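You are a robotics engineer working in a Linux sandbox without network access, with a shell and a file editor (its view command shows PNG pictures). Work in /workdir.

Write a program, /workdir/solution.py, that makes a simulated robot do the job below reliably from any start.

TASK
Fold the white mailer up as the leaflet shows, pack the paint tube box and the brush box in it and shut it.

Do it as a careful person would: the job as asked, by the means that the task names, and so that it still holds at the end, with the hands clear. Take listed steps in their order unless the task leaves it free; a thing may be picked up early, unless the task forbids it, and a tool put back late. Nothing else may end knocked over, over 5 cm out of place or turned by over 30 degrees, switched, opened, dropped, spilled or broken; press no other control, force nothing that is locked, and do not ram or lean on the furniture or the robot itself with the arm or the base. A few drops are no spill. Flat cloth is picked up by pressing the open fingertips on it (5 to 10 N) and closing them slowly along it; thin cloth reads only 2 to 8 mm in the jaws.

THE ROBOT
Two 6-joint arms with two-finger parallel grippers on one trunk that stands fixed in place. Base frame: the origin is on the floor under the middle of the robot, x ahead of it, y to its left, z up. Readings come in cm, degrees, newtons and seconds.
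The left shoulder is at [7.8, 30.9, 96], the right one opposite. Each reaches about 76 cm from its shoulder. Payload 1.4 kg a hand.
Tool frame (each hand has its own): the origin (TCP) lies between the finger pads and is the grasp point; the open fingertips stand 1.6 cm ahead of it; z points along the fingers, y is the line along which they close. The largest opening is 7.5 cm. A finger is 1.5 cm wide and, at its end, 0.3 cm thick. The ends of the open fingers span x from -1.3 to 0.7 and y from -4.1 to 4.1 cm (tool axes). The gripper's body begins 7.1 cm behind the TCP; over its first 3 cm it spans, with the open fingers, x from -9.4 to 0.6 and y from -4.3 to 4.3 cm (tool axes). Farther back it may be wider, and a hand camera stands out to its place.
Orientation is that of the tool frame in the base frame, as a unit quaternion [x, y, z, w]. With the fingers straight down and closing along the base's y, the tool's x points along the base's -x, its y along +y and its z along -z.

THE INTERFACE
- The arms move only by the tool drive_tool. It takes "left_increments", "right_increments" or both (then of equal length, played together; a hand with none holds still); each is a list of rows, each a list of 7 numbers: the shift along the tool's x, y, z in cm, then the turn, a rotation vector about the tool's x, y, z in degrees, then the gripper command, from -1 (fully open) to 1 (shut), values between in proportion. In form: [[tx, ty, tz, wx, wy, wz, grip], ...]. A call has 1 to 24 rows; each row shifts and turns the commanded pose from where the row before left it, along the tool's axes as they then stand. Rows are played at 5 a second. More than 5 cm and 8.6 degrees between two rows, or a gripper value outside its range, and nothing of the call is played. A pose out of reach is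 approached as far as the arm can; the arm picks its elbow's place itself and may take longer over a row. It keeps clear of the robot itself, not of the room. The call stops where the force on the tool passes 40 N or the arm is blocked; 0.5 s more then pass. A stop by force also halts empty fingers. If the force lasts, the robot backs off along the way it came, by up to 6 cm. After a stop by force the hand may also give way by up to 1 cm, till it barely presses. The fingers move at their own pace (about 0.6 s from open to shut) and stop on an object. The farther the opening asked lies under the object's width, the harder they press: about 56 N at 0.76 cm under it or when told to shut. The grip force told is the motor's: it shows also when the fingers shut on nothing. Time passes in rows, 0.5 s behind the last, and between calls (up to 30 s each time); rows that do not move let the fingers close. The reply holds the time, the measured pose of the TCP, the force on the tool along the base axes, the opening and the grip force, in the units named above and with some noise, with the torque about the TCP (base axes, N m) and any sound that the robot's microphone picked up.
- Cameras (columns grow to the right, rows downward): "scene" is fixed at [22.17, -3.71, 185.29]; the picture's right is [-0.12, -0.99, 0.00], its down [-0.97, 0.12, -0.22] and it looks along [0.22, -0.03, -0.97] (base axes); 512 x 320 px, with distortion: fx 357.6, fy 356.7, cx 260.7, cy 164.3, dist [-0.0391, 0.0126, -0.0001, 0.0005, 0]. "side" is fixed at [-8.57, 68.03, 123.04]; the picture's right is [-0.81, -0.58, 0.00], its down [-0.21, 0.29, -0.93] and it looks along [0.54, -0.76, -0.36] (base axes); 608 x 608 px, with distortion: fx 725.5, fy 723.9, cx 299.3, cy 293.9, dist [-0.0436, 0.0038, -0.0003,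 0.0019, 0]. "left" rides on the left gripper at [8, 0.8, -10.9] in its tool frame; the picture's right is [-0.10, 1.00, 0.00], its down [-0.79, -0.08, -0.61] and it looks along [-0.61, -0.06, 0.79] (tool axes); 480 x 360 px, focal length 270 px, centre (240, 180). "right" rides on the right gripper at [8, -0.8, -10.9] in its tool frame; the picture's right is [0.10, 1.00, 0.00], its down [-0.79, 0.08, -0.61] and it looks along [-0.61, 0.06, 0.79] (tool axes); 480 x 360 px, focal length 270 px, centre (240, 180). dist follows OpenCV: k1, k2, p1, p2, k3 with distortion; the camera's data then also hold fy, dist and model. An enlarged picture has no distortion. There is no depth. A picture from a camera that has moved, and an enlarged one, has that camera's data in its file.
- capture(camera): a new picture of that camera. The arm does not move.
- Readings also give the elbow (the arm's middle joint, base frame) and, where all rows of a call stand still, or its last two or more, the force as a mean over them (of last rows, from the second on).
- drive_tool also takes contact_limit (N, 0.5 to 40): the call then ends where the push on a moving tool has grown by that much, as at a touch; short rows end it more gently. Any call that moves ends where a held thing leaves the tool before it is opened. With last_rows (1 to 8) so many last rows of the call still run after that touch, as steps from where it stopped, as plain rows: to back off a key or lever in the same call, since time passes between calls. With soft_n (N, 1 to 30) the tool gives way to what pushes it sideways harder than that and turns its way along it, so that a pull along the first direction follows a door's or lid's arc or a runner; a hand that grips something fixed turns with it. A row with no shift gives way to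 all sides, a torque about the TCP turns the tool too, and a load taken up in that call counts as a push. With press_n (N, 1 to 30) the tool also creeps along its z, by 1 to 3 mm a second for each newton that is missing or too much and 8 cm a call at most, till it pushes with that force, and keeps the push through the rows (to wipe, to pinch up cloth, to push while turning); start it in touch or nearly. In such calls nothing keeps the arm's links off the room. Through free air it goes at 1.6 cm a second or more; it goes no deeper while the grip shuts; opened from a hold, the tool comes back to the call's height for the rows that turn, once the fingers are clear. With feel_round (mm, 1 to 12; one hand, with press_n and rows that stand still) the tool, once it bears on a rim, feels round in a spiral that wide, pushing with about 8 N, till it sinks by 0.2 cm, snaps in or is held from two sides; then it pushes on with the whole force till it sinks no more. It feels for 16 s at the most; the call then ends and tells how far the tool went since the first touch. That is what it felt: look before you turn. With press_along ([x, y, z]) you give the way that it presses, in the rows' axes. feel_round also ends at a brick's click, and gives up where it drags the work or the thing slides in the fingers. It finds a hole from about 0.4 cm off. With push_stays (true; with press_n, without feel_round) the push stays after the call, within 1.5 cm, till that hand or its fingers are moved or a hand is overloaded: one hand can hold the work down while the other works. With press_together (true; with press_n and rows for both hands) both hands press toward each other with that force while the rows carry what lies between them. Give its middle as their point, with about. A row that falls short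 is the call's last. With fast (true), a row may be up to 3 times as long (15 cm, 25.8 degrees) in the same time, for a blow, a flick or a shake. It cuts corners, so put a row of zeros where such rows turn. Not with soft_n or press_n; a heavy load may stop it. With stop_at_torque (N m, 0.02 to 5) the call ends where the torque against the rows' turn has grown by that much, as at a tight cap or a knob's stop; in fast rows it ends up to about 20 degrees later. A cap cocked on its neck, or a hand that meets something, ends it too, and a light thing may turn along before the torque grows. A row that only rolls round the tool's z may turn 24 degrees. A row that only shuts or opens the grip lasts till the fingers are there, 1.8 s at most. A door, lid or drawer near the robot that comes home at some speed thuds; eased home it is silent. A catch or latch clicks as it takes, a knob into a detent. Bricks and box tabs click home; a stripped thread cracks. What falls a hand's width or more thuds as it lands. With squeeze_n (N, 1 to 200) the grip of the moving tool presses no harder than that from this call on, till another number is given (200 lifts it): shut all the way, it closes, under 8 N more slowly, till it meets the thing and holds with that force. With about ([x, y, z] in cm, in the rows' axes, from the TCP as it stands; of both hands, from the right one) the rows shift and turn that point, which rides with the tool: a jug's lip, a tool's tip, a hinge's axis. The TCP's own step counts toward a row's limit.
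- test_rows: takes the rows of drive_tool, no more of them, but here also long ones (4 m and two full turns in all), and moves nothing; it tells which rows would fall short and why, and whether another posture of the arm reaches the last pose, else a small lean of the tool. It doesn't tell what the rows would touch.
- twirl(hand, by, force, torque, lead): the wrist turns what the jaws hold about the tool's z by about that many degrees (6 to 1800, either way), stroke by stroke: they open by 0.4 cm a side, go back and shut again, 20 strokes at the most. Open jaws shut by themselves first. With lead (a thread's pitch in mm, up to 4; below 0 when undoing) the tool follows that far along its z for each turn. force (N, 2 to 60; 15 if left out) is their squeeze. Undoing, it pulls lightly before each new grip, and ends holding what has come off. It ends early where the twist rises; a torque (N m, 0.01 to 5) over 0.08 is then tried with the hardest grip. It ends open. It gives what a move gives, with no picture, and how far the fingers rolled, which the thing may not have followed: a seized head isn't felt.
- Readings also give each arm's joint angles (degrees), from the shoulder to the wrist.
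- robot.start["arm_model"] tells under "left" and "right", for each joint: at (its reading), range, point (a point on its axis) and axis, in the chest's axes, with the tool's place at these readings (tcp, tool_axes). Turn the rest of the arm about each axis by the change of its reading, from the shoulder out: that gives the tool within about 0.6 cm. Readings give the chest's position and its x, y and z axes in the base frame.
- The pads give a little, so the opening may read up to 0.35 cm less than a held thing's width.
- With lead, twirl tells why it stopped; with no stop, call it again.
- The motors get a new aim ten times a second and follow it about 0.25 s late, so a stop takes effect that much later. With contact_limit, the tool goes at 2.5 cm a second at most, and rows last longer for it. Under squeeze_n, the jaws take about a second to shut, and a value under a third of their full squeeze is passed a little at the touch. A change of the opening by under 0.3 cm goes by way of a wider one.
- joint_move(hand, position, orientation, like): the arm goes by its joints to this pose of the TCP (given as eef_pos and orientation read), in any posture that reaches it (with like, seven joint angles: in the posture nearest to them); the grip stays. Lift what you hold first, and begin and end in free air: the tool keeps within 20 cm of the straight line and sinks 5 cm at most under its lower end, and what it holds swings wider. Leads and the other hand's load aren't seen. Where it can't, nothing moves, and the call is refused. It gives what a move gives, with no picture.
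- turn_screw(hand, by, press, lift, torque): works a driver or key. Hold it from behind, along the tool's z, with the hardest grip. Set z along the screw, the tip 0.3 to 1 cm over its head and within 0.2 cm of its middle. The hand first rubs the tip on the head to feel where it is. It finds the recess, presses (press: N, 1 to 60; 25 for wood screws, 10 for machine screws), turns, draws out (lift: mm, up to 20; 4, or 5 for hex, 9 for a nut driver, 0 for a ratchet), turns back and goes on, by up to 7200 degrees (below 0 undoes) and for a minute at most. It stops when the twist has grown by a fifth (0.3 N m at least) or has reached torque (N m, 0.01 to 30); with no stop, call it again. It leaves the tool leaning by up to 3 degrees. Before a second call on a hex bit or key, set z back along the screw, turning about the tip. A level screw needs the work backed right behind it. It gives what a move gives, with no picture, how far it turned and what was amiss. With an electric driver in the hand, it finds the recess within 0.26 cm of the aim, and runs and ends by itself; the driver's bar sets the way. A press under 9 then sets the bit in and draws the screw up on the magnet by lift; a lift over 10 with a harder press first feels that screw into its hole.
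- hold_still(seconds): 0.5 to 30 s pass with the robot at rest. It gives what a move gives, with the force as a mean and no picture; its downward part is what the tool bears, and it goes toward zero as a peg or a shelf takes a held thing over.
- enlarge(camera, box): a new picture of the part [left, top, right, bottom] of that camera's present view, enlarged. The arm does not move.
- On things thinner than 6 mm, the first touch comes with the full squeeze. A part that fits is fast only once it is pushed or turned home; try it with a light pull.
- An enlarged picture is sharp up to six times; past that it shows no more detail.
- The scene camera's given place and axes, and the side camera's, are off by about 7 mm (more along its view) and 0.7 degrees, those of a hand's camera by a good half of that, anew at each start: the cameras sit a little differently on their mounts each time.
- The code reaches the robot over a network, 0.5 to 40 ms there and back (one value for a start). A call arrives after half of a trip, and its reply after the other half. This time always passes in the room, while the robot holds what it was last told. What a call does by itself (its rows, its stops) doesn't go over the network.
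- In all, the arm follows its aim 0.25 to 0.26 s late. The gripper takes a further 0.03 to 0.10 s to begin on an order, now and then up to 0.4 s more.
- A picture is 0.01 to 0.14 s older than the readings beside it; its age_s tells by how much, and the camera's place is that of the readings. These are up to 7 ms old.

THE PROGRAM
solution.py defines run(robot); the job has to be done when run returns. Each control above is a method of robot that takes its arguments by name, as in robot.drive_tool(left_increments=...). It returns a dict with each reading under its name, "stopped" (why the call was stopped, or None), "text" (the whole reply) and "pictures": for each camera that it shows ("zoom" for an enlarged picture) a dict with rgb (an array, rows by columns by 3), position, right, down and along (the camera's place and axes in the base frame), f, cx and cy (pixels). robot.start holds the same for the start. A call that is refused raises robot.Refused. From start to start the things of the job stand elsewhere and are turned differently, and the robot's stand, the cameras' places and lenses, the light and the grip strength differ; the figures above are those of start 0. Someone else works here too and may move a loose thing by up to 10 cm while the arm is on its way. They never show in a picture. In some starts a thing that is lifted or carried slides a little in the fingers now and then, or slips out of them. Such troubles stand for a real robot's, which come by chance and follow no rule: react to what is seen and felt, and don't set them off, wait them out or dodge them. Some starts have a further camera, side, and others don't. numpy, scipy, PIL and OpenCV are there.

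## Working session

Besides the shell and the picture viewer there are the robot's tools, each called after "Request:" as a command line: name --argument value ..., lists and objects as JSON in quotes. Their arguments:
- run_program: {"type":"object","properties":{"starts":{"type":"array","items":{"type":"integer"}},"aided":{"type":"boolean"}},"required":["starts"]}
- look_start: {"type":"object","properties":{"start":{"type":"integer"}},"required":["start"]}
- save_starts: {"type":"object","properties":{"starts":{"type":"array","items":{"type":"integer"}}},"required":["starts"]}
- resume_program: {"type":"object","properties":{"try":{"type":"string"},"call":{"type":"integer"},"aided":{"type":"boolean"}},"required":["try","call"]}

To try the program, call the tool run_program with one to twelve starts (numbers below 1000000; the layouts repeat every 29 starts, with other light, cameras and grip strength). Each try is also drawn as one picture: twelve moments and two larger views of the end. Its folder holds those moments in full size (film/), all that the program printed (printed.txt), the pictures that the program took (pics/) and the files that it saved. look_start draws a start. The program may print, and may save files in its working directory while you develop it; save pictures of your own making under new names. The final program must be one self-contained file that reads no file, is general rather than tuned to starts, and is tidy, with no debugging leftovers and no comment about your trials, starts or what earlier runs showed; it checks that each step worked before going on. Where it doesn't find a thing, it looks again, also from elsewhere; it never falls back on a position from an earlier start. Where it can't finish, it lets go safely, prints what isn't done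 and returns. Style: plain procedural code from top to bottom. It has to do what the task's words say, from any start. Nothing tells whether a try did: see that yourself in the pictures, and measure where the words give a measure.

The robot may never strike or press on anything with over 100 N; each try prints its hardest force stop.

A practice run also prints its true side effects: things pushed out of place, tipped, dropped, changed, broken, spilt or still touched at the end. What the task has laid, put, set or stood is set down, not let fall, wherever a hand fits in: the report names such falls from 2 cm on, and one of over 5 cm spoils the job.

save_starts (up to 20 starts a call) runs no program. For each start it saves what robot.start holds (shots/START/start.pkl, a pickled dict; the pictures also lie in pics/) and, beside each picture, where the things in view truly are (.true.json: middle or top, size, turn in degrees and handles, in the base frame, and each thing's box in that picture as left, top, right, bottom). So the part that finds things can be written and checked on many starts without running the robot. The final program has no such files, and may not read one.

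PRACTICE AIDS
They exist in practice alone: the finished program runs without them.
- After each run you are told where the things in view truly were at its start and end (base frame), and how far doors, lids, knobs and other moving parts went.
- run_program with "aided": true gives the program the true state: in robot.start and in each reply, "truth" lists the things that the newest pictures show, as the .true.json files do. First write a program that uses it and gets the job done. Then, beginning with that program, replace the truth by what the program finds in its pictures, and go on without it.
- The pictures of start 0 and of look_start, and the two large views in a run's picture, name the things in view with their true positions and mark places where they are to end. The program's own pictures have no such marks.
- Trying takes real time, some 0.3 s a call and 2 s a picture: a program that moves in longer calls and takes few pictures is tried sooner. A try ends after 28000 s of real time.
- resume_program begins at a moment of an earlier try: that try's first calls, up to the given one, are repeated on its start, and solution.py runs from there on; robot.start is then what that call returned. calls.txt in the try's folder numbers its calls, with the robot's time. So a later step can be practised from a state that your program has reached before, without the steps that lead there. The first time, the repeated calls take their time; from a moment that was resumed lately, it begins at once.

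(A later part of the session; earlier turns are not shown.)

Request:
run_program --starts '[0,2,7,11,13]' --aided true

```text
start 0: the program crashed; ended at 248 s after 151 calls; force stops 0; side effects: mailer lid is still touched; mailer flap is still touched; picture: runs/049_start0/film.png
truly, at the start (base frame, cm): white mailer middle [41.1, -4.9, 74.1], turned -91.0 degrees; paint tube box middle [55.9, -25.3, 76.0], turned -133.0 degrees; white mailer inside top [41.5, -4.9, 74.3], turned -91.0 degrees; brush box middle [56.6, 11.4, 75.5], turned -61.0 degrees; white mailer right inner wall middle [40.9, -21.2, 74.1], turned to 0.0 degrees (shut 90.0, open 0.0); white mailer left inner wall middle [41.3, 11.4, 74.1], turned to -0.0 degrees (shut 90.0, open 0.0); white mailer left wall top middle [41.2, 8.7, 74.1], turned to -0.0 degrees (shut 90.0, open 0.0); white mailer right wall top middle [40.9, -18.5, 74.1], turned to -0.0 degrees (shut 90.0, open 0.0)
truly, at the end (base frame, cm): white mailer middle [40.7, -9.5, 74.2], turned -101.0 degrees; paint tube box middle [54.2, -35.6, 76.0], turned -180.0 degrees; white mailer inside top [41.1, -9.6, 74.3], turned -101.0 degrees; brush box middle [54.2, 35.1, 75.5], turned 1.0 degrees; white mailer lid middle [45.4, -10.4, 83.3], turned to 0.1 degrees (shut 90.0, open 0.0); white mailer tuck flap middle [45.6, -10.4, 89.6], turned to -0.8 degrees (shut 90.0, open 0.0); white mailer right lid wing middle [43.7, -19.1, 83.3], turned to 1.1 degrees (shut 90.0, open 0.0); white mailer left front ear middle [38.6, 0.8, 76.5], turned to 17.3 degrees (shut 90.0, open 0.0); white mailer left inner wall middle [43.7, 6.5, 74.2], turned to -0.1 degrees (shut 90.0, open 0.0); white mailer left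 wall top middle [43.2, 3.9, 74.2], turned to 0.0 degrees (shut 90.0, open 0.0); white mailer left outer wall middle [42.7, 1.1, 74.2], turned to 0.2 degrees (shut 90.0, open 0.0); white mailer back wall middle [45.2, -10.3, 76.6], turned to 87.9 degrees (shut 90.0, open 0.0); white mailer left back ear middle [47.0, -0.6, 76.4], turned to -1.0 degrees (shut 90.0, open 0.0); white mailer left lid wing middle [47.0, -1.6, 83.3], turned to 0.4 degrees (shut 90.0, open 0.0); white mailer right back ear middle [43.4, -20.0, 76.4], turned to -1.0 degrees (shut 90.0, open 0.0); white mailer front wall middle [36.3, -8.7, 76.6], turned to 86.2 degrees (shut 90.0, open 0.0)
truly, parts that move: white mailer right inner wall turns from 90 (shut) to 0 (open) degrees: 0 at the start, 0 to 24.7 on the way, 11.2 at the end; white mailer left inner wall turns from 90 (shut) to 0 (open) degrees: -0 at the start, -0.2 to -0 on the way, -0.1 at the end; white mailer left wall top turns from 90 (shut) to 0 (open) degrees: -0 at the start, -0.1 to 0.1 on the way, 0 at the end; white mailer right wall top turns from 90 (shut) to 0 (open) degrees: -0 at the start, -0 to 16.1 on the way, 4.3 at the end; white mailer right front ear turns from 90 (shut) to 0 (open) degrees: -0 at the start, -0 to 0.3 on the way, 0.3 at the end; white mailer right outer wall turns from 90 (shut) to 0 (open) degrees: -0 at the start, -0.1 to 4.8 on the way, 0 at the end; white mailer front wall turns from 90 (shut) to 0 (open) degrees: 0 at the start, 0 to 144.5 on the way, 86.2 at the end; white mailer left front ear turns from 90 (shut) to 0 (open) degrees: -0 at the start, -17.9 to 71.1 on the way, 17.3 at the end
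TEXT EAR MISSED
TEXT EAR MISSED
TEXT EAR MISSED
Traceback (most recent call last):
  File "solution.py", line 616, in run
    f(); checkpoint(f.__name__)
    ~^^
  File "solution.py", line 500, in fear
    s,A,Bk=sides(); go(**{A:hold_down()}); ear(Bk,-1)
                                           ~~~^^^^^^^
  File "solution.py", line 498, in ear
    raise RuntimeError('ear')
RuntimeError: ear

start 2: the program crashed; ended at 317 s after 198 calls; force stops 0; side effects: mailer lid is still touched; mailer flap is still touched; mailer left side is still touched; mailer left inner is still touched; picture: runs/049_start2/film.png
truly, at the start (base frame, cm): white mailer middle [48.6, 7.9, 74.1], turned -111.0 degrees; paint tube box middle [59.6, -8.8, 76.0], turned -159.0 degrees; white mailer inside top [48.9, 7.8, 74.3], turned -111.0 degrees; brush box middle [48.8, 35.7, 75.5], turned -42.0 degrees; white mailer left front ear middle [45.8, 19.5, 74.1], turned to -0.0 degrees (shut 90.0, open 0.0); white mailer front wall middle [42.2, 10.3, 74.1], turned to 0.0 degrees (shut 90.0, open 0.0); white mailer left outer wall middle [52.4, 18.0, 74.1], turned to -0.0 degrees (shut 90.0, open 0.0); white mailer left wall top middle [53.4, 20.6, 74.1], turned to -0.0 degrees (shut 90.0, open 0.0); white mailer left inner wall middle [54.3, 23.2, 74.1], turned to 0.0 degrees (shut 90.0, open 0.0); white mailer right front ear middle [38.8, 1.1, 74.1], turned to -0.0 degrees (shut 90.0, open 0.0); white mailer left back ear middle [58.3, 14.8, 74.1], turned to 0.0 degrees (shut 90.0, open 0.0); white mailer right outer wall middle [44.7, -2.2, 74.1], turned to -0.0 degrees (shut 90.0, open 0.0); white mailer back wall middle [55.0, 5.5, 74.1], turned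 to -0.0 degrees (shut 90.0, open 0.0); white mailer right wall top middle [43.8, -4.8, 74.1], turned to -0.0 degrees (shut 90.0, open 0.0); white mailer right inner wall middle [42.8, -7.3, 74.1], turned to -0.0 degrees (shut 90.0, open 0.0); white mailer right back ear middle [51.3, -3.6, 74.1], turned to 0.0 degrees (shut 90.0, open 0.0)
truly, at the end (base frame, cm): white mailer middle [42.1, -12.4, 74.2], turned -101.0 degrees; paint tube box middle [54.4, -35.8, 76.0], turned -180.0 degrees; white mailer inside top [42.5, -12.5, 74.4], turned -101.0 degrees; brush box middle [54.0, 41.4, 75.5], turned 0.0 degrees; white mailer left front ear middle [41.0, -4.0, 76.8], turned to 89.4 degrees (shut 90.0, open 0.0); white mailer left outer wall middle [43.8, -4.2, 76.7], turned to 90.0 degrees (shut 90.0, open 0.0); white mailer left inner wall middle [43.6, -4.8, 77.0], turned to 110.8 degrees (shut 90.0, open 0.0); white mailer left wall top middle [43.7, -4.6, 79.3], turned to 69.3 degrees (shut 90.0, open 0.0); white mailer lid middle [46.5, -13.2, 83.3], turned to 2.6 degrees (shut 90.0, open 0.0); white mailer tuck flap middle [46.4, -13.2, 89.6], turned to -1.2 degrees (shut 90.0, open 0.0); white mailer left back ear middle [46.2, -5.0, 76.5], turned to 89.4 degrees (shut 90.0, open 0.0); white mailer right lid wing middle [44.8, -22.0, 83.3], turned to 0.5 degrees (shut 90.0, open 0.0); white mailer front wall middle [37.6, -11.5, 76.7], turned to 84.5 degrees (shut 90.0, open 0.0); white mailer left lid wing middle [48.2, -4.5, 83.3], turned to -1.5 degrees (shut 90.0, open 0.0); white mailer back wall middle [46.5, -13.2, 76.6], turned to 89.6 degrees (shut 90.0, open 0.0); white mailer right back ear middle [44.7, -22.9, 76.4], turned to -1.0 degrees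 (shut 90.0, open 0.0)
truly, parts that move: white mailer left front ear turns from 90 (shut) to 0 (open) degrees: -0 at the start, -25.8 to 172 on the way, 89.4 at the end; white mailer front wall turns from 90 (shut) to 0 (open) degrees: 0 at the start, 0 to 147.4 on the way, 84.5 at the end; white mailer left outer wall turns from 90 (shut) to 0 (open) degrees: -0 at the start, -0 to 90.6 on the way, 90 at the end; white mailer left wall top turns from 90 (shut) to 0 (open) degrees: -0 at the start, -0 to 79.5 on the way, 69.3 at the end; white mailer left inner wall turns from 90 (shut) to 0 (open) degrees: 0 at the start, 0 to 115.4 on the way, 110.8 at the end; white mailer right front ear turns from 90 (shut) to 0 (open) degrees: -0 at the start, -0 to 0.3 on the way, 0.3 at the end; white mailer left back ear turns from 90 (shut) to 0 (open) degrees: 0 at the start, -1.2 to 172 on the way, 89.4 at the end; white mailer right outer wall turns from 90 (shut) to 0 (open) degrees: -0 at the start, -0 to 9 on the way, 0.5 at the end
TEXT SCOOP MISSED
TEXT EAR MISSED
TEXT EAR MISSED
Traceback (most recent call last):
  File "solution.py", line 616, in run
    f(); checkpoint(f.__name__)
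    ~^^
  File "solution.py", line 523, in side1
    def side1(): side([lid_at(88,88),lid_at(80,76,z=2.2)],lambda:[lid_at(88,88),hold_down(90,90,18,1.5)])
                 ~~~~^^^^^^^^^^^^^^^^^^^^^^^^^^^^^^^^^^^^^^^^^^^^^^^^^^^^^^^^^^^^^^^^^^^^^^^^^^^^^^^^^^^^
  File "solution.py", line 522, in side
    roll(Bk)
    ~~~~^^^^
  File "solution.py", line 516, in roll
    else: look('no click',*HANDS); raise RuntimeError('click')
                                   ^^^^^^^^^^^^^^^^^^^^^^^^^^^
RuntimeError: click

start 7: the program crashed; ended at 43 s after 34 calls; force stops 0; side effects: mailer right inner is still touched; mailer left inner is still touched; picture: runs/049_start7/film.png
truly, at the start (base frame, cm): white mailer middle [28.4, 5.0, 74.1], turned -108.0 degrees; paint tube box middle [43.0, -14.7, 76.0], turned -134.0 degrees; white mailer inside top [28.8, 4.9, 74.3], turned -108.0 degrees; brush box middle [42.1, 26.5, 75.5], turned -48.0 degrees; white mailer left inner wall middle [33.5, 20.5, 74.1], turned to -0.0 degrees (shut 90.0, open 0.0); white mailer left wall top middle [32.7, 17.9, 74.1], turned to -0.0 degrees (shut 90.0, open 0.0); white mailer left outer wall middle [31.8, 15.2, 74.1], turned to -0.0 degrees (shut 90.0, open 0.0); white mailer left front ear middle [25.1, 16.4, 74.1], turned to -0.0 degrees (shut 90.0, open 0.0); white mailer left back ear middle [37.8, 12.2, 74.1], turned to 0.0 degrees (shut 90.0, open 0.0); white mailer left lid wing middle [44.1, 9.2, 74.1], turned to 0.0 degrees (shut 90.0, open 0.0); white mailer front wall middle [21.9, 7.1, 74.1], turned to 0.0 degrees (shut 90.0, open 0.0); white mailer back wall middle [34.9, 2.8, 74.1], turned to -0.0 degrees (shut 90.0, open 0.0); white mailer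 lid middle [41.3, 0.7, 74.1], turned to -0.0 degrees (shut 90.0, open 0.0); white mailer tuck flap middle [47.3, -1.3, 74.1], turned to -0.0 degrees (shut 90.0, open 0.0); white mailer right front ear middle [19.0, -2.3, 74.1], turned to -0.0 degrees (shut 90.0, open 0.0); white mailer right back ear middle [31.7, -6.5, 74.1], turned to 0.0 degrees (shut 90.0, open 0.0)
truly, at the end (base frame, cm): white mailer middle [28.3, 4.3, 74.1], turned -109.0 degrees; paint tube box middle [50.2, -36.2, 76.0], turned 179.0 degrees; white mailer inside top [28.6, 4.2, 74.3], turned -109.0 degrees; brush box middle [50.3, 38.5, 75.5], turned 0.0 degrees; white mailer left inner wall middle [33.5, 19.4, 75.7], turned to 18.6 degrees (shut 90.0, open 0.0); white mailer right inner wall middle [22.9, -11.1, 74.2], turned to -0.1 degrees (shut 90.0, open 0.0); white mailer left wall top middle [32.7, 17.1, 74.4], turned to 9.9 degrees (shut 90.0, open 0.0); white mailer right wall top middle [23.8, -8.5, 74.2], turned to -0.0 degrees (shut 90.0, open 0.0); white mailer left outer wall middle [31.8, 14.5, 74.2], turned to 1.9 degrees (shut 90.0, open 0.0); white mailer right outer wall middle [24.7, -5.9, 74.2], turned to 0.2 degrees (shut 90.0, open 0.0); white mailer left back ear middle [37.8, 11.4, 74.2], turned to 0.0 degrees (shut 90.0, open 0.0); white mailer right back ear middle [31.4, -7.2, 74.2], turned to 0.7 degrees (shut 90.0, open 0.0); white mailer left front ear middle [25.2, 15.8, 74.2], turned to 0.0 degrees (shut 90.0, open 0.0); white mailer right front ear middle [18.7, -2.8, 74.2], turned to 0.8 degrees (shut 90.0, open 0.0); white mailer left lid wing middle [44.0, 8.3, 74.2], turned to -0.0 degrees (shut 90.0, open 0.0); white mailer right lid wing middle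 [38.2, -8.6, 74.2], turned to 0.5 degrees (shut 90.0, open 0.0)
truly, parts that move: white mailer left inner wall turns from 90 (shut) to 0 (open) degrees: -0 at the start, -0 to 18.6 on the way, 18.6 at the end; white mailer left wall top turns from 90 (shut) to 0 (open) degrees: -0 at the start, -0 to 9.9 on the way, 9.9 at the end; white mailer left outer wall turns from 90 (shut) to 0 (open) degrees: -0 at the start, -0 to 4.8 on the way, 1.9 at the end; white mailer left front ear turns from 90 (shut) to 0 (open) degrees: -0 at the start, -0 to -0 on the way, 0 at the end; white mailer left back ear turns from 90 (shut) to 0 (open) degrees: 0 at the start, 0 to 0 on the way, 0 at the end; white mailer left lid wing turns from 90 (shut) to 0 (open) degrees: 0 at the start, 0 to 0 on the way, -0 at the end; white mailer front wall turns from 90 (shut) to 0 (open) degrees: 0 at the start, 0 to 0 on the way, 0 at the end; white mailer back wall turns from 90 (shut) to 0 (open) degrees: -0 at the start, -0 to -0 on the way, -0 at the end
34 TEXT ['stopped in row 8 (left hand): the held thing left the tool; the commanded pose is now the measured one']
Traceback (most recent call last):
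  File "solution.py", line 616, in run
    f(); checkpoint(f.__name__)
    ~^^
  File "solution.py", line 407, in scoop
    go(**{A:[pad(s,14.8,.6,50,30,0,g=g) for g in (2.4,1.8,1.2,.6)]+[pad(s,14.8,.6,50,30,0,g=.3,grip=1)]},n=2,hold=2); show('scooped',[A])
    ~~^^^^^^^^^^^^^^^^^^^^^^^^^^^^^^^^^^^^^^^^^^^^^^^^^^^^^^^^^^^^^^^^^^^^^^^^^^^^^^^^^^^^^^^^^^^^^^^^^^^^^^^^^^^^^^
  File "solution.py", line 87, in go
    assert S.get('may_stop')
           ~~~~~^^^^^^^^^^^^
AssertionError

start 11: the program crashed; ended at 221 s after 150 calls; force stops 0; side effects: mailer left front ear is still touched; mailer flap is still touched; picture: runs/049_start11/film.png
truly, at the start (base frame, cm): white mailer middle [40.1, 12.0, 74.1], turned -112.0 degrees; paint tube box middle [55.3, -7.1, 76.0], turned -143.0 degrees; white mailer inside top [40.5, 11.9, 74.3], turned -112.0 degrees; brush box middle [61.0, 30.0, 75.5], turned -63.0 degrees; white mailer left front ear middle [37.5, 23.6, 74.1], turned to -0.0 degrees (shut 90.0, open 0.0); white mailer left inner wall middle [46.2, 27.1, 74.1], turned to -0.0 degrees (shut 90.0, open 0.0); white mailer left wall top middle [45.1, 24.6, 74.1], turned to -0.0 degrees (shut 90.0, open 0.0); white mailer right inner wall middle [34.0, -3.1, 74.1], turned to 0.0 degrees (shut 90.0, open 0.0); white mailer left outer wall middle [44.1, 22.0, 74.1], turned to -0.0 degrees (shut 90.0, open 0.0); white mailer front wall middle [33.8, 14.6, 74.1], turned to 0.0 degrees (shut 90.0, open 0.0)
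truly, at the end (base frame, cm): white mailer middle [20.6, 11.1, 74.5], turned -77.0 degrees; paint tube box middle [54.7, -35.7, 76.0], turned 179.0 degrees; white mailer inside top [20.9, 11.2, 74.2], turned -77.0 degrees; brush box middle [53.9, 46.2, 75.5], turned 0.0 degrees; white mailer tuck flap middle [27.2, 11.6, 84.7], turned to 24.4 degrees (shut 90.0, open 0.0); white mailer lid middle [25.7, 11.9, 78.7], turned to 4.6 degrees (shut 90.0, open 0.0); white mailer right lid wing middle [27.7, 3.2, 77.8], turned to 0.6 degrees (shut 90.0, open 0.0); white mailer right front ear middle [21.0, 0.5, 79.8], turned to -1.2 degrees (shut 90.0, open 0.0); white mailer left lid wing middle [23.6, 20.5, 79.7], turned to 1.2 degrees (shut 90.0, open 0.0); white mailer front wall middle [18.7, 10.0, 81.0], turned to 2.0 degrees (shut 90.0, open 0.0); white mailer left front ear middle [16.7, 19.6, 82.0], turned to 6.5 degrees (shut 90.0, open 0.0); white mailer right outer wall middle [23.1, 0.7, 73.4], turned to -0.2 degrees (shut 90.0, open 0.0); white mailer back wall middle [23.0, 11.9, 72.6], turned to 135.4 degrees (shut 90.0, open 0.0); white mailer right back ear middle [25.2, 2.4, 71.4], turned to -1.5 degrees (shut 90.0, open 0.0); white mailer right wall top middle [23.7, -2.0, 73.1], turned to 0.2 degrees (shut 90.0, open 0.0); white mailer left outer wall middle [18.2, 21.6, 75.7], turned to 0.9 degrees (shut 90.0, open 0.0)
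truly, parts that move: white mailer left front ear turns from 90 (shut) to 0 (open) degrees: -0 at the start, -0 to 11.6 on the way, 6.5 at the end; white mailer left inner wall turns from 90 (shut) to 0 (open) degrees: -0 at the start, -0 to 29.7 on the way, 13.5 at the end; white mailer left wall top turns from 90 (shut) to 0 (open) degrees: -0 at the start, -0 to 10.6 on the way, 1.2 at the end; white mailer right inner wall turns from 90 (shut) to 0 (open) degrees: 0 at the start, -0.1 to 1 on the way, 0.5 at the end; white mailer left outer wall turns from 90 (shut) to 0 (open) degrees: -0 at the start, -2.1 to 6.9 on the way, 0.9 at the end; white mailer front wall turns from 90 (shut) to 0 (open) degrees: 0 at the start, -9.6 to 2 on the way, 2 at the end; white mailer right front ear turns from 90 (shut) to 0 (open) degrees: -0 at the start, -1.9 to 1.1 on the way, -1.2 at the end; white mailer right wall top turns from 90 (shut) to 0 (open) degrees: -0 at the start, -0.1 to 1.3 on the way, 0.2 at the end
ot's body; short by 2.7 cm and 6.0 degrees)"]
MARGIN right -78.4542355128902 [ 119.3  111.2  145.6 -166.5  147.1  -91.9]
129 TEXT ["right hand out of reach, approached as far as the arm can: row 1 (row 1: the arm would meet the robot's body; short by 2.2 cm and 5.0 degrees)"]
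TEXT EAR MISSED
MARGIN right -86.17110182454536 [  94.9  116.6  121.1 -161.7  120.9 -113.2]
134 TEXT ["right hand out of reach, approached as far as the arm can: row 1 (row 1: the arm would meet the robot's body; short by 2.6 cm and 5.0 degrees)"]
MARGIN right -76.19729918486772 [  95.2  106.6  132.  -162.7  121.2 -113.3]
136 TEXT ["right hand out of reach, approached as far as the arm can: row 1 (row 1: the arm would meet the robot's body; short by 1.9 cm and 5.0 degrees)"]
MARGIN right -72.44250397708208 [ 101.    98.4  142.8 -151.2  128.8  -92.2]
138 TEXT ["right hand out of reach, approached as far as the arm can: row 1 (row 1: the arm would meet the robot's body; short by 1.7 cm and 5.0 degrees)"]
MARGIN right -60.498875711477694 [ 101.4   94.3  141.2 -145.5  129.2  -92.2]
140 TEXT ["right hand out of reach, approached as far as the arm can: row 1 (row 1: the arm would meet the robot's body; short by 2.5 cm and 5.0 degrees)"]
MARGIN right -54.599030339245246 [ 101.7   90.4  139.5 -139.9  129.4  -92.2]
142 TEXT ["right hand out of reach, approached as far as the arm can: row 1 (row 1: the arm would meet the robot's body; short by 2.4 cm and 5.0 degrees)"]
MARGIN right -51.80523368630361 [ 101.7   91.7  138.1 -139.8  129.5  -92.2]
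144 TEXT ["right hand out of reach, approached as far as the arm can: row 1 (row 1: the arm would meet the robot's body; short by 2.6 cm and 5.0 degrees)"]
MARGIN right -78.0011708293487 [ 116.2  110.6  145.9 -166.   144.   -91.6]
146 TEXT ["right hand out of reach, approached as far as the arm can: row 1 (row 1: the arm would meet the robot's body; short by 2.0 cm and 4.0 degrees)"]
TEXT EAR MISSED
Traceback (most recent call last):
  File "solution.py", line 616, in run
    f(); checkpoint(f.__name__)
    ~^^
  File "solution.py", line 500, in fear
    s,A,Bk=sides(); go(**{A:hold_down()}); ear(Bk,-1)
                                           ~~~^^^^^^^
  File "solution.py", line 498, in ear
    raise RuntimeError('ear')
RuntimeError: ear

start 13: the program crashed; ended at 535 s after 361 calls; force stops 0; side effects: mailer lid is still touched; mailer flap is still touched; mailer left roll is still touched; picture: runs/049_start13/film.png
truly, at the start (base frame, cm): white mailer middle [43.4, -4.2, 74.1], turned -83.0 degrees; paint tube box middle [49.8, -25.2, 76.0], turned -166.0 degrees; white mailer inside top [43.8, -4.1, 74.3], turned -83.0 degrees; brush box middle [56.5, 20.3, 75.5], turned -8.0 degrees; white mailer left inner wall middle [41.4, 12.0, 74.1], turned to -0.0 degrees (shut 90.0, open 0.0); white mailer right inner wall middle [45.5, -20.3, 74.1], turned to 0.0 degrees (shut 90.0, open 0.0); white mailer left wall top middle [41.7, 9.3, 74.1], turned to -0.0 degrees (shut 90.0, open 0.0); white mailer right wall top middle [45.1, -17.6, 74.1], turned to -0.0 degrees (shut 90.0, open 0.0); measuring jug middle [67.0, 65.0, 98.2], turned 100.0 degrees; white mailer right front ear middle [38.0, -14.8, 74.1], turned to -0.0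 degrees (shut 90.0, open 0.0)
truly, at the end (base frame, cm): white mailer middle [41.7, 9.7, 74.1], turned -98.0 degrees; paint tube box middle [39.6, 9.5, 76.3], turned -99.0 degrees; white mailer inside top [42.0, 9.7, 74.3], turned -98.0 degrees; brush box middle [42.6, 9.4, 75.8], turned -99.0 degrees; white mailer tuck flap middle [43.4, 9.5, 85.3], turned to 147.2 degrees (shut 90.0, open 0.0); white mailer left wall top middle [42.8, 17.6, 79.1], turned to 79.8 degrees (shut 90.0, open 0.0); white mailer lid middle [45.0, 9.2, 83.2], turned to 10.8 degrees (shut 90.0, open 0.0); white mailer left front ear middle [39.9, 18.0, 76.7], turned to 90.8 degrees (shut 90.0, open 0.0); white mailer left outer wall middle [42.8, 18.0, 76.6], turned to 90.0 degrees (shut 90.0, open 0.0); white mailer left inner wall middle [42.7, 17.3, 76.8], turned to 99.2 degrees (shut 90.0, open 0.0); white mailer left lid wing middle [44.3, 16.5, 82.9], turned to 94.7 degrees (shut 90.0, open 0.0); white mailer left back ear middle [45.2, 17.3, 76.4], turned to 90.2 degrees (shut 90.0, open 0.0); white mailer right lid wing middle [42.3, 2.5, 82.8], turned to 94.3 degrees (shut 90.0, open 0.0); white mailer right wall top middle [40.5, 1.8, 79.1], turned to 78.6 degrees (shut 90.0, open 0.0); white mailer back wall middle [45.9, 9.1, 76.6], turned to 91.4 degrees (shut 90.0, open 0.0); white mailer front wall middle [36.9, 10.4, 76.5], turned to 81.4 degrees (shut 90.0, open 0.0)
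truly, parts that move: white mailer left inner wall turns from 90 (shut) to 0 (open) degrees: -0 at the start, -0.1 to 112.3 on the way, 99.2 at the end; white mailer right inner wall turns from 90 (shut) to 0 (open) degrees: 0 at the start, 0 to 110.5 on the way, 100.1 at the end; white mailer left wall top turns from 90 (shut) to 0 (open) degrees: -0 at the start, -0 to 89.3 on the way, 79.8 at the end; white mailer right wall top turns from 90 (shut) to 0 (open) degrees: -0 at the start, -0.4 to 87.8 on the way, 78.6 at the end; white mailer right front ear turns from 90 (shut) to 0 (open) degrees: -0 at the start, -0.9 to 172.1 on the way, 89.3 at the end; white mailer right outer wall turns from 90 (shut) to 0 (open) degrees: -0 at the start, -0.1 to 90.1 on the way, 89.5 at the end; white mailer front wall turns from 90 (shut) to 0 (open) degrees: 0 at the start, 0 to 143.3 on the way, 81.4 at the end; white mailer left front ear turns from 90 (shut) to 0 (open) degrees: -0 at the start, -14.3 to 172 on the way, 90.8 at the end
6 4.8 9.4] err [-0.1  0.1  0.1] F [ 0 -2  0] g 0.22
317 wingL back=89 Lbe=89 Lwing=19 Lout=90 Ltop=78 Rbe=89 Rin=100 Rwing=94 Rout=90 Rtop=79 @37.1 0.8 74.2 y-1 t0
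TEXT WING MISSED
320 held back=89 Lbe=89 Lwing=19 Lout=90 Ltop=78 Rbe=89 Rin=100 Rwing=94 Rout=90 Rtop=79 @37.1 0.8 74.2 y-1 t0
333 pinched l tip [4.4 4.6 9.5] err [-0.2 -0.1  0.2] F [0 0 1] g 0.59
337 wingL back=89 Lbe=89 Lin=101 Lwing=95 Lout=90 Ltop=78 Rbe=89 Rin=100 Rwing=94 Rtop=79 @37.0 0.8 74.2 y-1 t1
344 rim back=89 front=81 Lbe=89 Lfe=89 Lin=101 Lwing=95 Lout=90 Ltop=78 Rwing=94 Rtop=79 @41.6 9.8 74.1 y-9 t0
345 rim l tip [-1.7  8.5  4.7] err [-0.7  0.2 -0.1] F [ 0  0 10] g 1.11
346 tuck r tip [ 5.  -1.2 15.9] err [-0.  -0.2  0.2] F [ 0 -1  0] g 0.21
MARGIN right -0.11485103005199448 [ 51.5  59.4 116.3 -88.1 106.8 -90.9]
347 bent r tip [ 7.8 -1.5 11.9] err [ 0.1 -0.5  0.3] F [-1 -1  7] g 0.21
348 bent back=80 front=81 Lbe=90 Lfe=90 Lin=100 Lwing=95 Lout=90 Ltop=79 lid=-24 Rwing=94 Rtop=79 tuck flap=126 @41.7 9.8 74.1 y-9 t0
350 bent back=79 front=81 Lbe=90 Lfe=90 Lin=100 Lwing=95 Lout=90 Ltop=79 lid=-24 Rwing=94 Rtop=79 tuck flap=127 @41.7 9.8 74.1 y-9 t0
MARGIN right 1.7291529856040313 [ 57.5  33.3 125.6 -52.4 109.3 -67.4]
351 TEXT ["right hand out of reach, approached as far as the arm can: row 7 (row 7: the arm would meet the robot's body; short by 1.0 cm and 3.0 degrees)"]
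356 bent back=80 front=81 Lbe=90 Lfe=90 Lin=100 Lwing=95 Lout=90 Ltop=79 lid=11 Rwing=94 Rtop=79 tuck flap=72 @41.5 9.7 74.1 y-9 t0
359 knee back=91 front=81 Lbe=90 Lfe=91 Lin=99 Lwing=95 Lout=90 Ltop=80 lid=21 Rwing=94 Rtop=79 tuck flap=95 @41.7 9.7 74.1 y-8 t0
361 TEXT ['stopped in row 3 (right hand): the held thing left the tool; the commanded pose is now the measured one']
Traceback (most recent call last):
  File "solution.py", line 616, in run
    f(); checkpoint(f.__name__)
    ~^^
  File "solution.py", line 584, in tuck
    go(**{Bk:[straddle(Bk,l+4,(-2.7,1.2),(-2.7,-.2)),straddle(Bk,l+4,(-2.7,.45),(-2.7,-.15),0,1)]},n=3,hold=2); show('pinched',[Bk]); look('tuck',A); wait(10)
    ~~^^^^^^^^^^^^^^^^^^^^^^^^^^^^^^^^^^^^^^^^^^^^^^^^^^^^^^^^^^^^^^^^^^^^^^^^^^^^^^^^^^^^^^^^^^^^^^^^^^^^^^^^
  File "solution.py", line 87, in go
    assert S.get('may_stop')
           ~~~~~^^^^^^^^^^^^
AssertionError
```

```bash
cd /workdir; echo S0; sed -n '/# (9/,$p' runs/049_start0/trace.txt | cut -c1-150 | head -48; echo S13;  sed -n '/top l/,/rim back/p' runs/049_start13/trace.txt | cut -c1-150 | head -60
```

```text
S0
# (95 r4.4 T4)(98 r3.7 T5)(108 r3.8 T5)(120 r3.8 T6)(135 r3.8 T5)(140 r3.7 T6)(143 r3.7 T8)(144 r3.6 T9)
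# 93 over back=88 front=144 Lfe=-18 @40.8 -9.3 74.1 y-11 t0
94 l [-6.4  6.1  8.4] e[-0.   0.1 -0. ] F[ 0 -1  0] g0.00 r [ 4.8 -2.1 10.9] e[ 0.  -0.3 -0.4] F[ 1  2 13] g0.21
# 97 front back=88 front=86 Lfe=-7 @40.8 -9.3 74.2 y-11 t0
98 l [-6.7  5.9  8.4] e[-0.   0.1 -0. ] F[ 2 -1  0] g0.00 r [ 4.7 -2.1 10.9] e[-0.1 -0.1 -0.4] F[-1  2 12] g0.21
99 l [-6.6 11.1  1.6] e[-0.1 -0.   0.1] F[0 1 1] g0.00 r [ 4.7 -2.1 10.9] e[-0.1 -0.1 -0.4] F[ 0  3 10] g0.21
100 l [-2.3  9.6  1.8] e[-0.4 -0.2 -0.1] F[-3  2  0] g0.00 r [ 4.7 -2.1 10.9] e[-0.1 -0.1 -0.4] F[ 0  2 11] g0.21
101 l [-1.9  9.8  1.8] e[0.  0.1 0. ] F[-2  1  1] g0.00 r [ 4.7 -2.1 10.9] e[-0.1 -0.1 -0.4] F[ 0  2 11] g0.21
102 l [-2.6  8.8  3.6] e[ 1.4 -0.5  0.9] F[-1  0  0] g4.57 r [ 4.7 -2.1 10.9] e[-0.1 -0.1 -0.4] F[ 1  2 12] g0.21
103 l [-5.   9.2  2.6] e[-0.9 -0.1 -0.1] F[0 1 0] g4.57 r [ 4.7 -2.1 10.9] e[-0.1 -0.1 -0.4] F[ 0  2 11] g0.21
104 l [-3.8  9.5  2.7] e[ 0.3  0.1 -0. ] F[-1  0  0] g4.57 r [ 4.7 -2.1 10.9] e[-0.1 -0.1 -0.4] F[ 1  2 10] g0.21
105 l [-4.2  9.2  2.7] e[-0.2 -0.2 -0. ] F[0 0 1] g4.57 r [ 4.7 -2.1 10.9] e[-0.1 -0.1 -0.4] F[ 0  3 11] g0.21
106 l [-5.2  6.9  2.4] e[-1.3 -0.5 -0.2] F[-1  1  1] g4.57 r [ 4.7 -2.1 10.9] e[-0.1 -0.1 -0.4] F[ 0  3 12] g0.21
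107 l [-2.7  7.4  3.1] e[ 1.3 -0.   0.4] F[-1  0 -1] g4.57 r [ 4.7 -2.1 10.9] e[-0.1 -0.1 -0.4] F[ 0  2 12] g0.21
108 l [-5.6  7.5  2.1] e[-1.6  0.1 -0.6] F[1 0 0] g4.57 r [ 4.7 -2.1 10.9] e[-0.1 -0.1 -0.4] F[ 0  2 12] g0.21
109 l [-2.3  7.2  3.5] e[ 1.6 -0.2  0.8] F[-1  0 -1] g4.60 r [ 4.7 -2.1 10.9] e[-0.1 -0.1 -0.4] F[ 0  2 12] g0.21
110 l [-3.2  5.7  2.8] e[0.6 0.3 0.1] F[0 1 0] g3.21 r [ 4.7 -2.1 10.9] e[-0.1 -0.1 -0.4] F[ 0  2 12] g0.21
111 l [-4.3  5.4  2.6] e[-0.5 -0.1 -0.1] F[-2  0  1] g3.21 r [ 4.7 -2.1 10.9] e[-0.1 -0.1 -0.4] F[ 0  2 10] g0.21
112 l [-4.6  5.4  2.5] e[-0.2  0.  -0.2] F[2 0 0] g0.22 r [ 4.7 -2.1 10.9] e[-0.1 -0.1 -0.4] F[ 0  2 11] g0.21
# 112 pinched l tip [-4.6  5.4  2.5] err [-0.2  0.  -0.2] F [2 0 0] g 0.22
113 l [-4.5 14.7  6. ] e[-0.2  0.   0. ] F[-1  0 -1] g4.42 r [ 4.7 -2.1 10.9] e[-0.1 -0.1 -0.4] F[ 0  0 12] g0.21
# 116 fearL back=88 front=86 Lfe=17 @40.8 -9.4 74.2 y-11 t0
# TEXT EAR MISSED
117 l [-6.5 11.   1.6] e[-0.  -0.1  0. ] F[ 0 -1 -1] g0.02 r [ 4.7 -2.1 10.9] e[-0.1 -0.1 -0.4] F[ 1  2 11] g0.21
118 l [-2.   9.4  2.1] e[-0.1 -0.3  0.3] F[-2  2  1] g0.02 r [ 4.7 -2.1 10.9] e[-0.1 -0.1 -0.4] F[ 1  2 12] g0.21
119 l [-1.8  9.6  2.1] e[ 0.1 -0.1  0.2] F[-1  1  1] g0.02 r [ 4.7 -2.1 10.9] e[-0.1 -0.1 -0.4] F[ 1  2 12] g0.21
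120 l [-3.3  9.   3.2] e[ 0.8 -0.4  0.6] F[-1  0  0] g4.60 r [ 4.7 -2.1 10.9] e[-0.  -0.2 -0.4] F[ 0  2 13] g0.21
121 l [-4.5  9.3  2.7] e[-0.4 -0.   0. ] F[0 0 0] g4.60 r [ 4.7 -2.1 10.9] e[-0.1 -0.2 -0.4] F[ 0  2 12] g0.21
122 l [-4.3  9.5  2.5] e[-0.2  0.1 -0.2] F[ 0 -1  1] g4.60 r [ 4.7 -2.1 10.9] e[-0.1 -0.2 -0.4] F[ 0  2 13] g0.21
123 l [-4.1  9.3  2.6] e[-0.1 -0.1 -0. ] F[ 1  0 -2] g4.60 r [ 4.7 -2.1 10.9] e[-0.1 -0.2 -0.4] F[ 1  1 12] g0.21
124 l [-4.7  6.7  2.7] e[-0.7 -0.6  0.1] F[0 0 0] g4.61 r [ 4.7 -2.1 10.9] e[-0.  -0.2 -0.4] F[ 0  2 13] g0.21
125 l [-3.6  7.4  2.8] e[0.4 0.  0.1] F[-1  1  0] g4.61 r [ 4.7 -2.1 10.9] e[-0.  -0.2 -0.4] F[ 1  2 12] g0.21
126 l [-4.4  7.6  2.5] e[-0.5  0.3 -0.2] F[-1  0  1] g4.61 r [ 4.7 -2.1 10.9] e[-0.  -0.2 -0.4] F[ 0  2 12] g0.21
127 l [-3.4  7.2  3. ] e[ 0.5 -0.2  0.3] F[0 0 0] g4.61 r [ 4.7 -2.1 10.9] e[-0.  -0.2 -0.4] F[ 0  2 12] g0.21
128 l [-4.3  5.7  2.5] e[-0.6  0.3 -0.2] F[-1  0  0] g3.20 r [ 4.7 -2.1 10.9] e[-0.  -0.2 -0.4] F[ 0  2 11] g0.21
129 l [-3.3  5.5  2.9] e[0.4 0.1 0.3] F[-1  0  0] g3.20 r [ 4.7 -2.1 10.9] e[-0.  -0.2 -0.4] F[ 0  1 12] g0.21
130 l [-4.6  5.4  2.6] e[-0.2 -0.  -0. ] F[1 0 0] g0.25 r [ 4.7 -2.1 10.9] e[-0.  -0.2 -0.4] F[ 0  1 12] g0.21
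# 130 pinched l tip [-4.6  5.4  2.6] err [-0.2 -0.  -0. ] F [1 0 0] g 0.25
131 l [-4.4 14.9  6.2] e[-0.   0.1  0.2] F[ 0  0 -1] g4.41 r [ 4.7 -2.1 10.9] e[-0.  -0.2 -0.4] F[ 0  0 12] g0.21
# 134 fearL back=88 front=86 Lfe=16 @40.8 -9.5 74.2 y-11 t0
# TEXT EAR MISSED
135 l [-6.6 11.2  1.7] e[-0.1  0.1  0.1] F[-1  1  1] g0.00 r [ 4.7 -2.  10.9] e[-0.  -0.2 -0.4] F[ 0  2 12] g0.21
136 l [-2.   9.5  2.1] e[-0.1 -0.3  0.3] F[-3  1  1] g0.00 r [ 4.7 -2.  10.9] e[-0.  -0.2 -0.4] F[ 1  1 12] g0.21
137 l [-1.8  9.8  2.1] e[0.1 0.1 0.2] F[-2  0  0] g0.00 r [ 4.7 -2.  10.9] e[-0.  -0.2 -0.4] F[ 1  0 13] g0.21
138 l [-3.2  9.   3.4] e[ 0.9 -0.3  0.7] F[-1  0  1] g4.60 r [ 4.7 -2.  10.9] e[-0.  -0.2 -0.4] F[ 0  1 12] g0.21
139 l [-4.5  9.2  2.8] e[-0.4 -0.1  0.1] F[-1  1  1] g4.60 r [ 4.7 -2.  10.9] e[-0.  -0.2 -0.4] F[ 1  2 12] g0.21
140 l [-4.1  9.4  2.7] e[-0.   0.1  0. ] F[-1  0  1] g4.60 r [ 4.7 -2.  10.9] e[-0.  -0.2 -0.4] F[ 0  1 12] g0.21
141 l [-5.2  7.   2.5] e[-1.3 -0.3 -0.2] F[0 0 0] g4.60 r [ 4.7 -2.  10.9] e[-0.  -0.2 -0.4] F[ 0  1 12] g0.21
S13
# 273 top l tip [ 4.4  0.9 11.7] err [-0.2 -0.1 -0.3] F [ 1 -1 10] g 0.23
# 276 held back=88 front=81 Lbe=89 Lfe=89 Lin=101 Lout=90 Ltop=78 Rtop=79 @37.8 0.6 74.1 y-1 t0
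277 l [ 4.6  0.9 11.7] e[-0.1 -0.  -0.3] F[ 1 -1 10] g0.23 r [  6.4 -10.1   9.5] e[-0.3  0.1  0.2] F[0 0 1] g0.03
278 l [ 4.5  0.9 11.7] e[-0.3 -0.  -0.3] F[ 1  0 12] g0.23 r [ 2.1 -9.   9.6] e[-0.2 -0.1  0.2] F[ 5 -2 -1] g0.03
279 l [ 4.5  0.9 11.7] e[-0.3 -0.  -0.3] F[ 1  0 10] g0.23 r [ 3.  -8.4  9.3] e[-1.4  0.2 -0. ] F[-1 -1  0] g4.63
280 l [ 4.5  0.9 11.7] e[-0.3 -0.  -0.3] F[ 1  0 11] g0.23 r [ 4.9 -8.3  9.5] e[0.5 0.2 0.2] F[-2 -2  0] g4.63
281 l [ 4.5  0.9 11.7] e[-0.3 -0.  -0.3] F[ 0  1 13] g0.23 r [ 5.  -8.4  9.6] e[0.6 0.1 0.2] F[ 2 -1 -1] g4.58
282 l [ 4.5  0.9 11.7] e[-0.3 -0.  -0.3] F[ 1  1 12] g0.23 r [ 4.7 -8.5  9.5] e[0.3 0.  0.1] F[ 2 -1  0] g4.58
283 l [ 4.5  0.9 11.7] e[-0.3 -0.  -0.3] F[ 1  0 11] g0.23 r [ 4.6 -6.7  9.5] e[0.3 0.  0.2] F[ 0 -3  0] g4.69
284 l [ 4.5  0.9 11.7] e[-0.3 -0.  -0.3] F[ 2  0 10] g0.23 r [ 5.3 -5.1  9.7] e[ 1.4 -0.4  0.3] F[-1 -3  0] g3.19
285 l [ 4.5  0.9 11.7] e[-0.3 -0.  -0.3] F[ 1  0 12] g0.23 r [ 3.7 -4.6  9.6] e[-0.2  0.1  0.3] F[ 1 -1  0] g3.22
286 l [ 4.4  0.9 11.7] e[-0.3 -0.  -0.3] F[ 1  0 11] g0.23 r [ 4.2 -4.8  9.6] e[-0.4 -0.2  0.2] F[-2  0  0] g0.54
# 286 pinched r tip [ 4.2 -4.8  9.6] err [-0.4 -0.2  0.2] F [-2  0  0] g 0.54
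287 l [ 4.4  0.9 11.7] e[-0.3 -0.  -0.3] F[ 1  1 11] g0.23 r [  4.3 -14.9  11.7] e[-0.  -0.1  0.2] F[-1  0  1] g4.33
# 290 wingR back=88 Lbe=89 Lin=101 Lout=90 Ltop=78 Rbe=89 Rwing=94 Rout=90 Rtop=79 @37.5 0.7 74.1 y-2 t0
291 l [ 4.7  0.9 12. ] e[-0.2 -0.1 -0.1] F[-3  1  0] g0.22 r [  4.9 -14.9  11.7] e[-0.  -0.1  0.2] F[0 1 0] g4.33
292 l [ 4.8  5.2 18.7] e[-0.3 -0.  -0.2] F[ 1  0 -2] g4.04 r [  4.9 -14.9  11.7] e[ 0.  -0.1  0.2] F[-1  0  0] g4.33
293 l [ 4.7 17.1 13.9] e[-0.3  0.1 -0.1] F[-2 -1  0] g0.01 r [ 4.9 -4.8 18. ] e[-0.1 -0.1  0.1] F[-1 -1  0] g4.94
# 296 lid Lbe=89 Lin=101 Lout=90 Ltop=78 Rbe=89 Rin=100 Rwing=94 Rout=90 Rtop=79 @37.3 0.8 74.1 y-2 t0
297 l [ 4.9 17.  13.9] e[-0.3  0.1 -0.1] F[-1  0  0] g0.01 r [ 4.8 -1.  12.2] e[-0.1 -0.   0.2] F[1 1 1] g4.94
298 l [ 4.9 17.  13.9] e[-0.3  0.1 -0.1] F[0 0 0] g0.01 r [ 4.8 -1.1 12. ] e[-0.1 -0.1 -0. ] F[-1  0  0] g0.22
299 l [ 4.9 17.  13.9] e[-0.3  0.1 -0.1] F[-1  0  1] g0.01 r [ 4.7 -1.2 11.8] e[-0.2 -0.2 -0.3] F[ 1 -1 13] g0.22
# 299 top r tip [ 4.7 -1.2 11.8] err [-0.2 -0.2 -0.3] F [ 1 -1 13] g 0.22
# 302 held back=88 front=81 Ltop=78 Rbe=89 Rfe=89 Rin=100 Rwing=94 Rout=90 Rtop=79 @37.2 0.7 74.2 y-2 t0
303 l [ 6.7 10.2  9.3] e[-0.1  0.   0.1] F[ 1  0 -1] g0.01 r [ 4.8 -1.1 11.8] e[-0.2 -0.2 -0.3] F[ 1 -1 12] g0.21
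304 l [2.3 8.7 9.7] e[-0.  -0.2  0.3] F[ 2  2 -1] g0.01 r [ 4.8 -1.1 11.8] e[-0.2 -0.2 -0.3] F[ 1 -1 14] g0.22
305 l [3.2 7.8 9.4] e[-1.3 -0.7  0.1] F[-1 -1  0] g4.58 r [ 4.8 -1.1 11.8] e[-0.2 -0.2 -0.3] F[ 0  0 13] g0.22
306 l [5.1 8.1 9.6] e[ 0.6 -0.5  0.2] F[-1 -1  0] g4.58 r [ 4.8 -1.1 11.8] e[-0.2 -0.2 -0.3] F[ 1 -2 13] g0.22
307 l [4.8 8.3 9.4] e[ 0.3 -0.2  0.1] F[0 0 0] g4.58 r [ 4.8 -1.1 11.8] e[-0.2 -0.2 -0.3] F[ 0  0 12] g0.22
308 l [4.4 8.4 9.3] e[-0.1 -0.1 -0.1] F[1 0 2] g4.58 r [ 4.8 -1.1 11.8] e[-0.2 -0.2 -0.3] F[ 1 -1 13] g0.22
309 l [5.  6.3 9.8] e[ 0.6 -0.4  0.5] F[ 0  1 -1] g4.57 r [ 4.8 -1.1 11.8] e[-0.2 -0.2 -0.3] F[ 0 -1 13] g0.22
310 l [4.6 6.6 9.7] e[ 0.2 -0.1  0.3] F[-1 -1  0] g4.57 r [ 4.8 -1.1 11.8] e[-0.2 -0.2 -0.3] F[ 0  0 13] g0.22
311 l [5.2 5.4 9.4] e[ 1.3  0.7 -0. ] F[0 0 0] g3.18 r [ 4.8 -1.1 11.8] e[-0.2 -0.2 -0.3] F[ 1 -1 13] g0.21
312 l [3.6 4.7 9.4] e[-0.4 -0.   0.1] F[0 0 0] g3.17 r [ 4.8 -1.  11.8] e[-0.2 -0.1 -0.3] F[ 1 -1 13] g0.21
313 l [4.6 4.8 9.4] e[-0.1  0.1  0.1] F[ 0 -2  0] g0.22 r [ 4.7 -1.  11.8] e[-0.3 -0.1 -0.3] F[ 1  0 12] g0.22
# 313 pinched l tip [4.6 4.8 9.4] err [-0.1  0.1  0.1] F [ 0 -2  0] g 0.22
314 l [ 4.1 15.  11.3] e[-0.4  0.2 -0.2] F[-1 -1  1] g4.44 r [ 4.7 -1.  11.8] e[-0.3 -0.1 -0.3] F[ 0 -1 13] g0.21
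# 317 wingL back=89 Lbe=89 Lwing=19 Lout=90 Ltop=78 Rbe=89 Rin=100 Rwing=94 Rout=90 Rtop=79 @37.1 0.8 74.2 y-1 t0
# TEXT WING MISSED
# 320 held back=89 Lbe=89 Lwing=19 Lout=90 Ltop=78 Rbe=89 Rin=100 Rwing=94 Rout=90 Rtop=79 @37.1 0.8 74.2 y-1 t0
321 l [ 6.2 10.3  9. ] e[-0.5  0.1 -0.2] F[0 0 1] g0.01 r [ 4.8 -1.2 11.8] e[-0.3 -0.1 -0.3] F[ 0 -1 12] g0.21
322 l [1.6 8.6 9.5] e[-0.7 -0.3  0. ] F[2 2 0] g0.01 r [ 4.8 -1.2 11.8] e[-0.3 -0.1 -0.3] F[ 0 -1 15] g0.21
323 l [1.8 8.8 9.4] e[-0.5 -0.1 -0. ] F[ 0  1 -1] g0.01 r [ 4.8 -1.2 11.8] e[-0.3 -0.1 -0.3] F[ 1 -2 12] g0.21
324 l [2.3 8.9 9.4] e[-0.1  0.  -0. ] F[-1  1 -1] g0.01 r [ 4.8 -1.2 11.8] e[-0.3 -0.1 -0.3] F[ 1 -2 13] g0.21
325 l [4.8 8.5 9.6] e[ 0.4 -0.1  0.2] F[-2  1  0] g4.63 r [ 4.8 -1.2 11.8] e[-0.3 -0.1 -0.3] F[ 1 -1 13] g0.21
326 l [4.8 8.5 9.6] e[ 0.4 -0.   0.3] F[-1  1 -2] g4.63 r [ 4.8 -1.2 11.8] e[-0.3 -0.1 -0.3] F[ 0 -1 12] g0.21
327 l [4.8 8.5 9.6] e[ 0.4 -0.   0.3] F[0 1 0] g4.59 r [ 4.8 -1.2 11.8] e[-0.3 -0.1 -0.3] F[ 0  0 13] g0.22
328 l [4.7 8.5 9.6] e[ 0.3 -0.1  0.3] F[2 1 0] g4.59 r [ 4.8 -1.2 11.8] e[-0.3 -0.1 -0.3] F[ 0 -1 14] g0.22
329 l [4.4 6.2 9.5] e[ 0.1 -0.5  0.2] F[ 1  2 -1] g4.58 r [ 4.8 -1.2 11.8] e[-0.3 -0.1 -0.3] F[ 1 -1 10] g0.21
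330 l [4.4 6.4 9.5] e[ 0.  -0.3  0.1] F[-1  2  0] g4.58 r [ 4.8 -1.2 11.8] e[-0.3 -0.1 -0.3] F[ 1  0 14] g0.21
331 l [4.9 5.2 9.5] e[1.  0.4 0.1] F[ 0  2 -1] g3.23 r [ 4.9 -1.2 11.7] e[-0.2 -0.1 -0.3] F[ 2 -1 12] g0.22
332 l [3.9 4.4 9.6] e[-0.  -0.3  0.2] F[-2  1 -1] g3.23 r [ 4.9 -1.2 11.7] e[-0.2 -0.1 -0.3] F[ 1  0 12] g0.22
333 l [4.4 4.6 9.5] e[-0.2 -0.1  0.2] F[0 0 1] g0.59 r [ 4.7 -1.2 11.8] e[-0.4 -0.1 -0.3] F[-1 -2 13] g0.22
# 333 pinched l tip [4.4 4.6 9.5] err [-0.2 -0.1  0.2] F [0 0 1] g 0.59
334 l [ 4.  14.8 11.1] e[-0.4 -0.  -0.3] F[-1 -1  0] g4.40 r [ 4.7 -1.2 11.7] e[-0.4 -0.1 -0.3] F[-1 -2 12] g0.22
# 337 wingL back=89 Lbe=89 Lin=101 Lwing=95 Lout=90 Ltop=78 Rbe=89 Rin=100 Rwing=94 Rtop=79 @37.0 0.8 74.2 y-1 t1
338 l [ 4.1 14.8 11.1] e[-0.4 -0.  -0.3] F[-1  0  1] g4.40 r [ 4.8 -1.1 12.1] e[-0.  -0.1  0.1] F[1 1 2] g0.21
339 l [-1.3 17.1 13.8] e[-0.3 -0.2 -0.1] F[-1  0  0] g1.11 r [ 4.6 -1.1 12.3] e[-0.2 -0.1  0.2] F[-1 -2  1] g0.21
340 l [-1.3 17.1 13.8] e[-0.3 -0.2 -0.1] F[-1  0  0] g1.11 r [ 5.2 -5.3 19.3] e[ 0.1 -0.1  0.5] F[1 1 2] g4.04
341 l [-1.5 11.1  7.9] e[-0.5 -0.2 -0. ] F[0 1 1] g1.11 r [ 3.9 -4.5 19.6] e[-0.2 -0.2  0.1] F[0 0 0] g5.01
```

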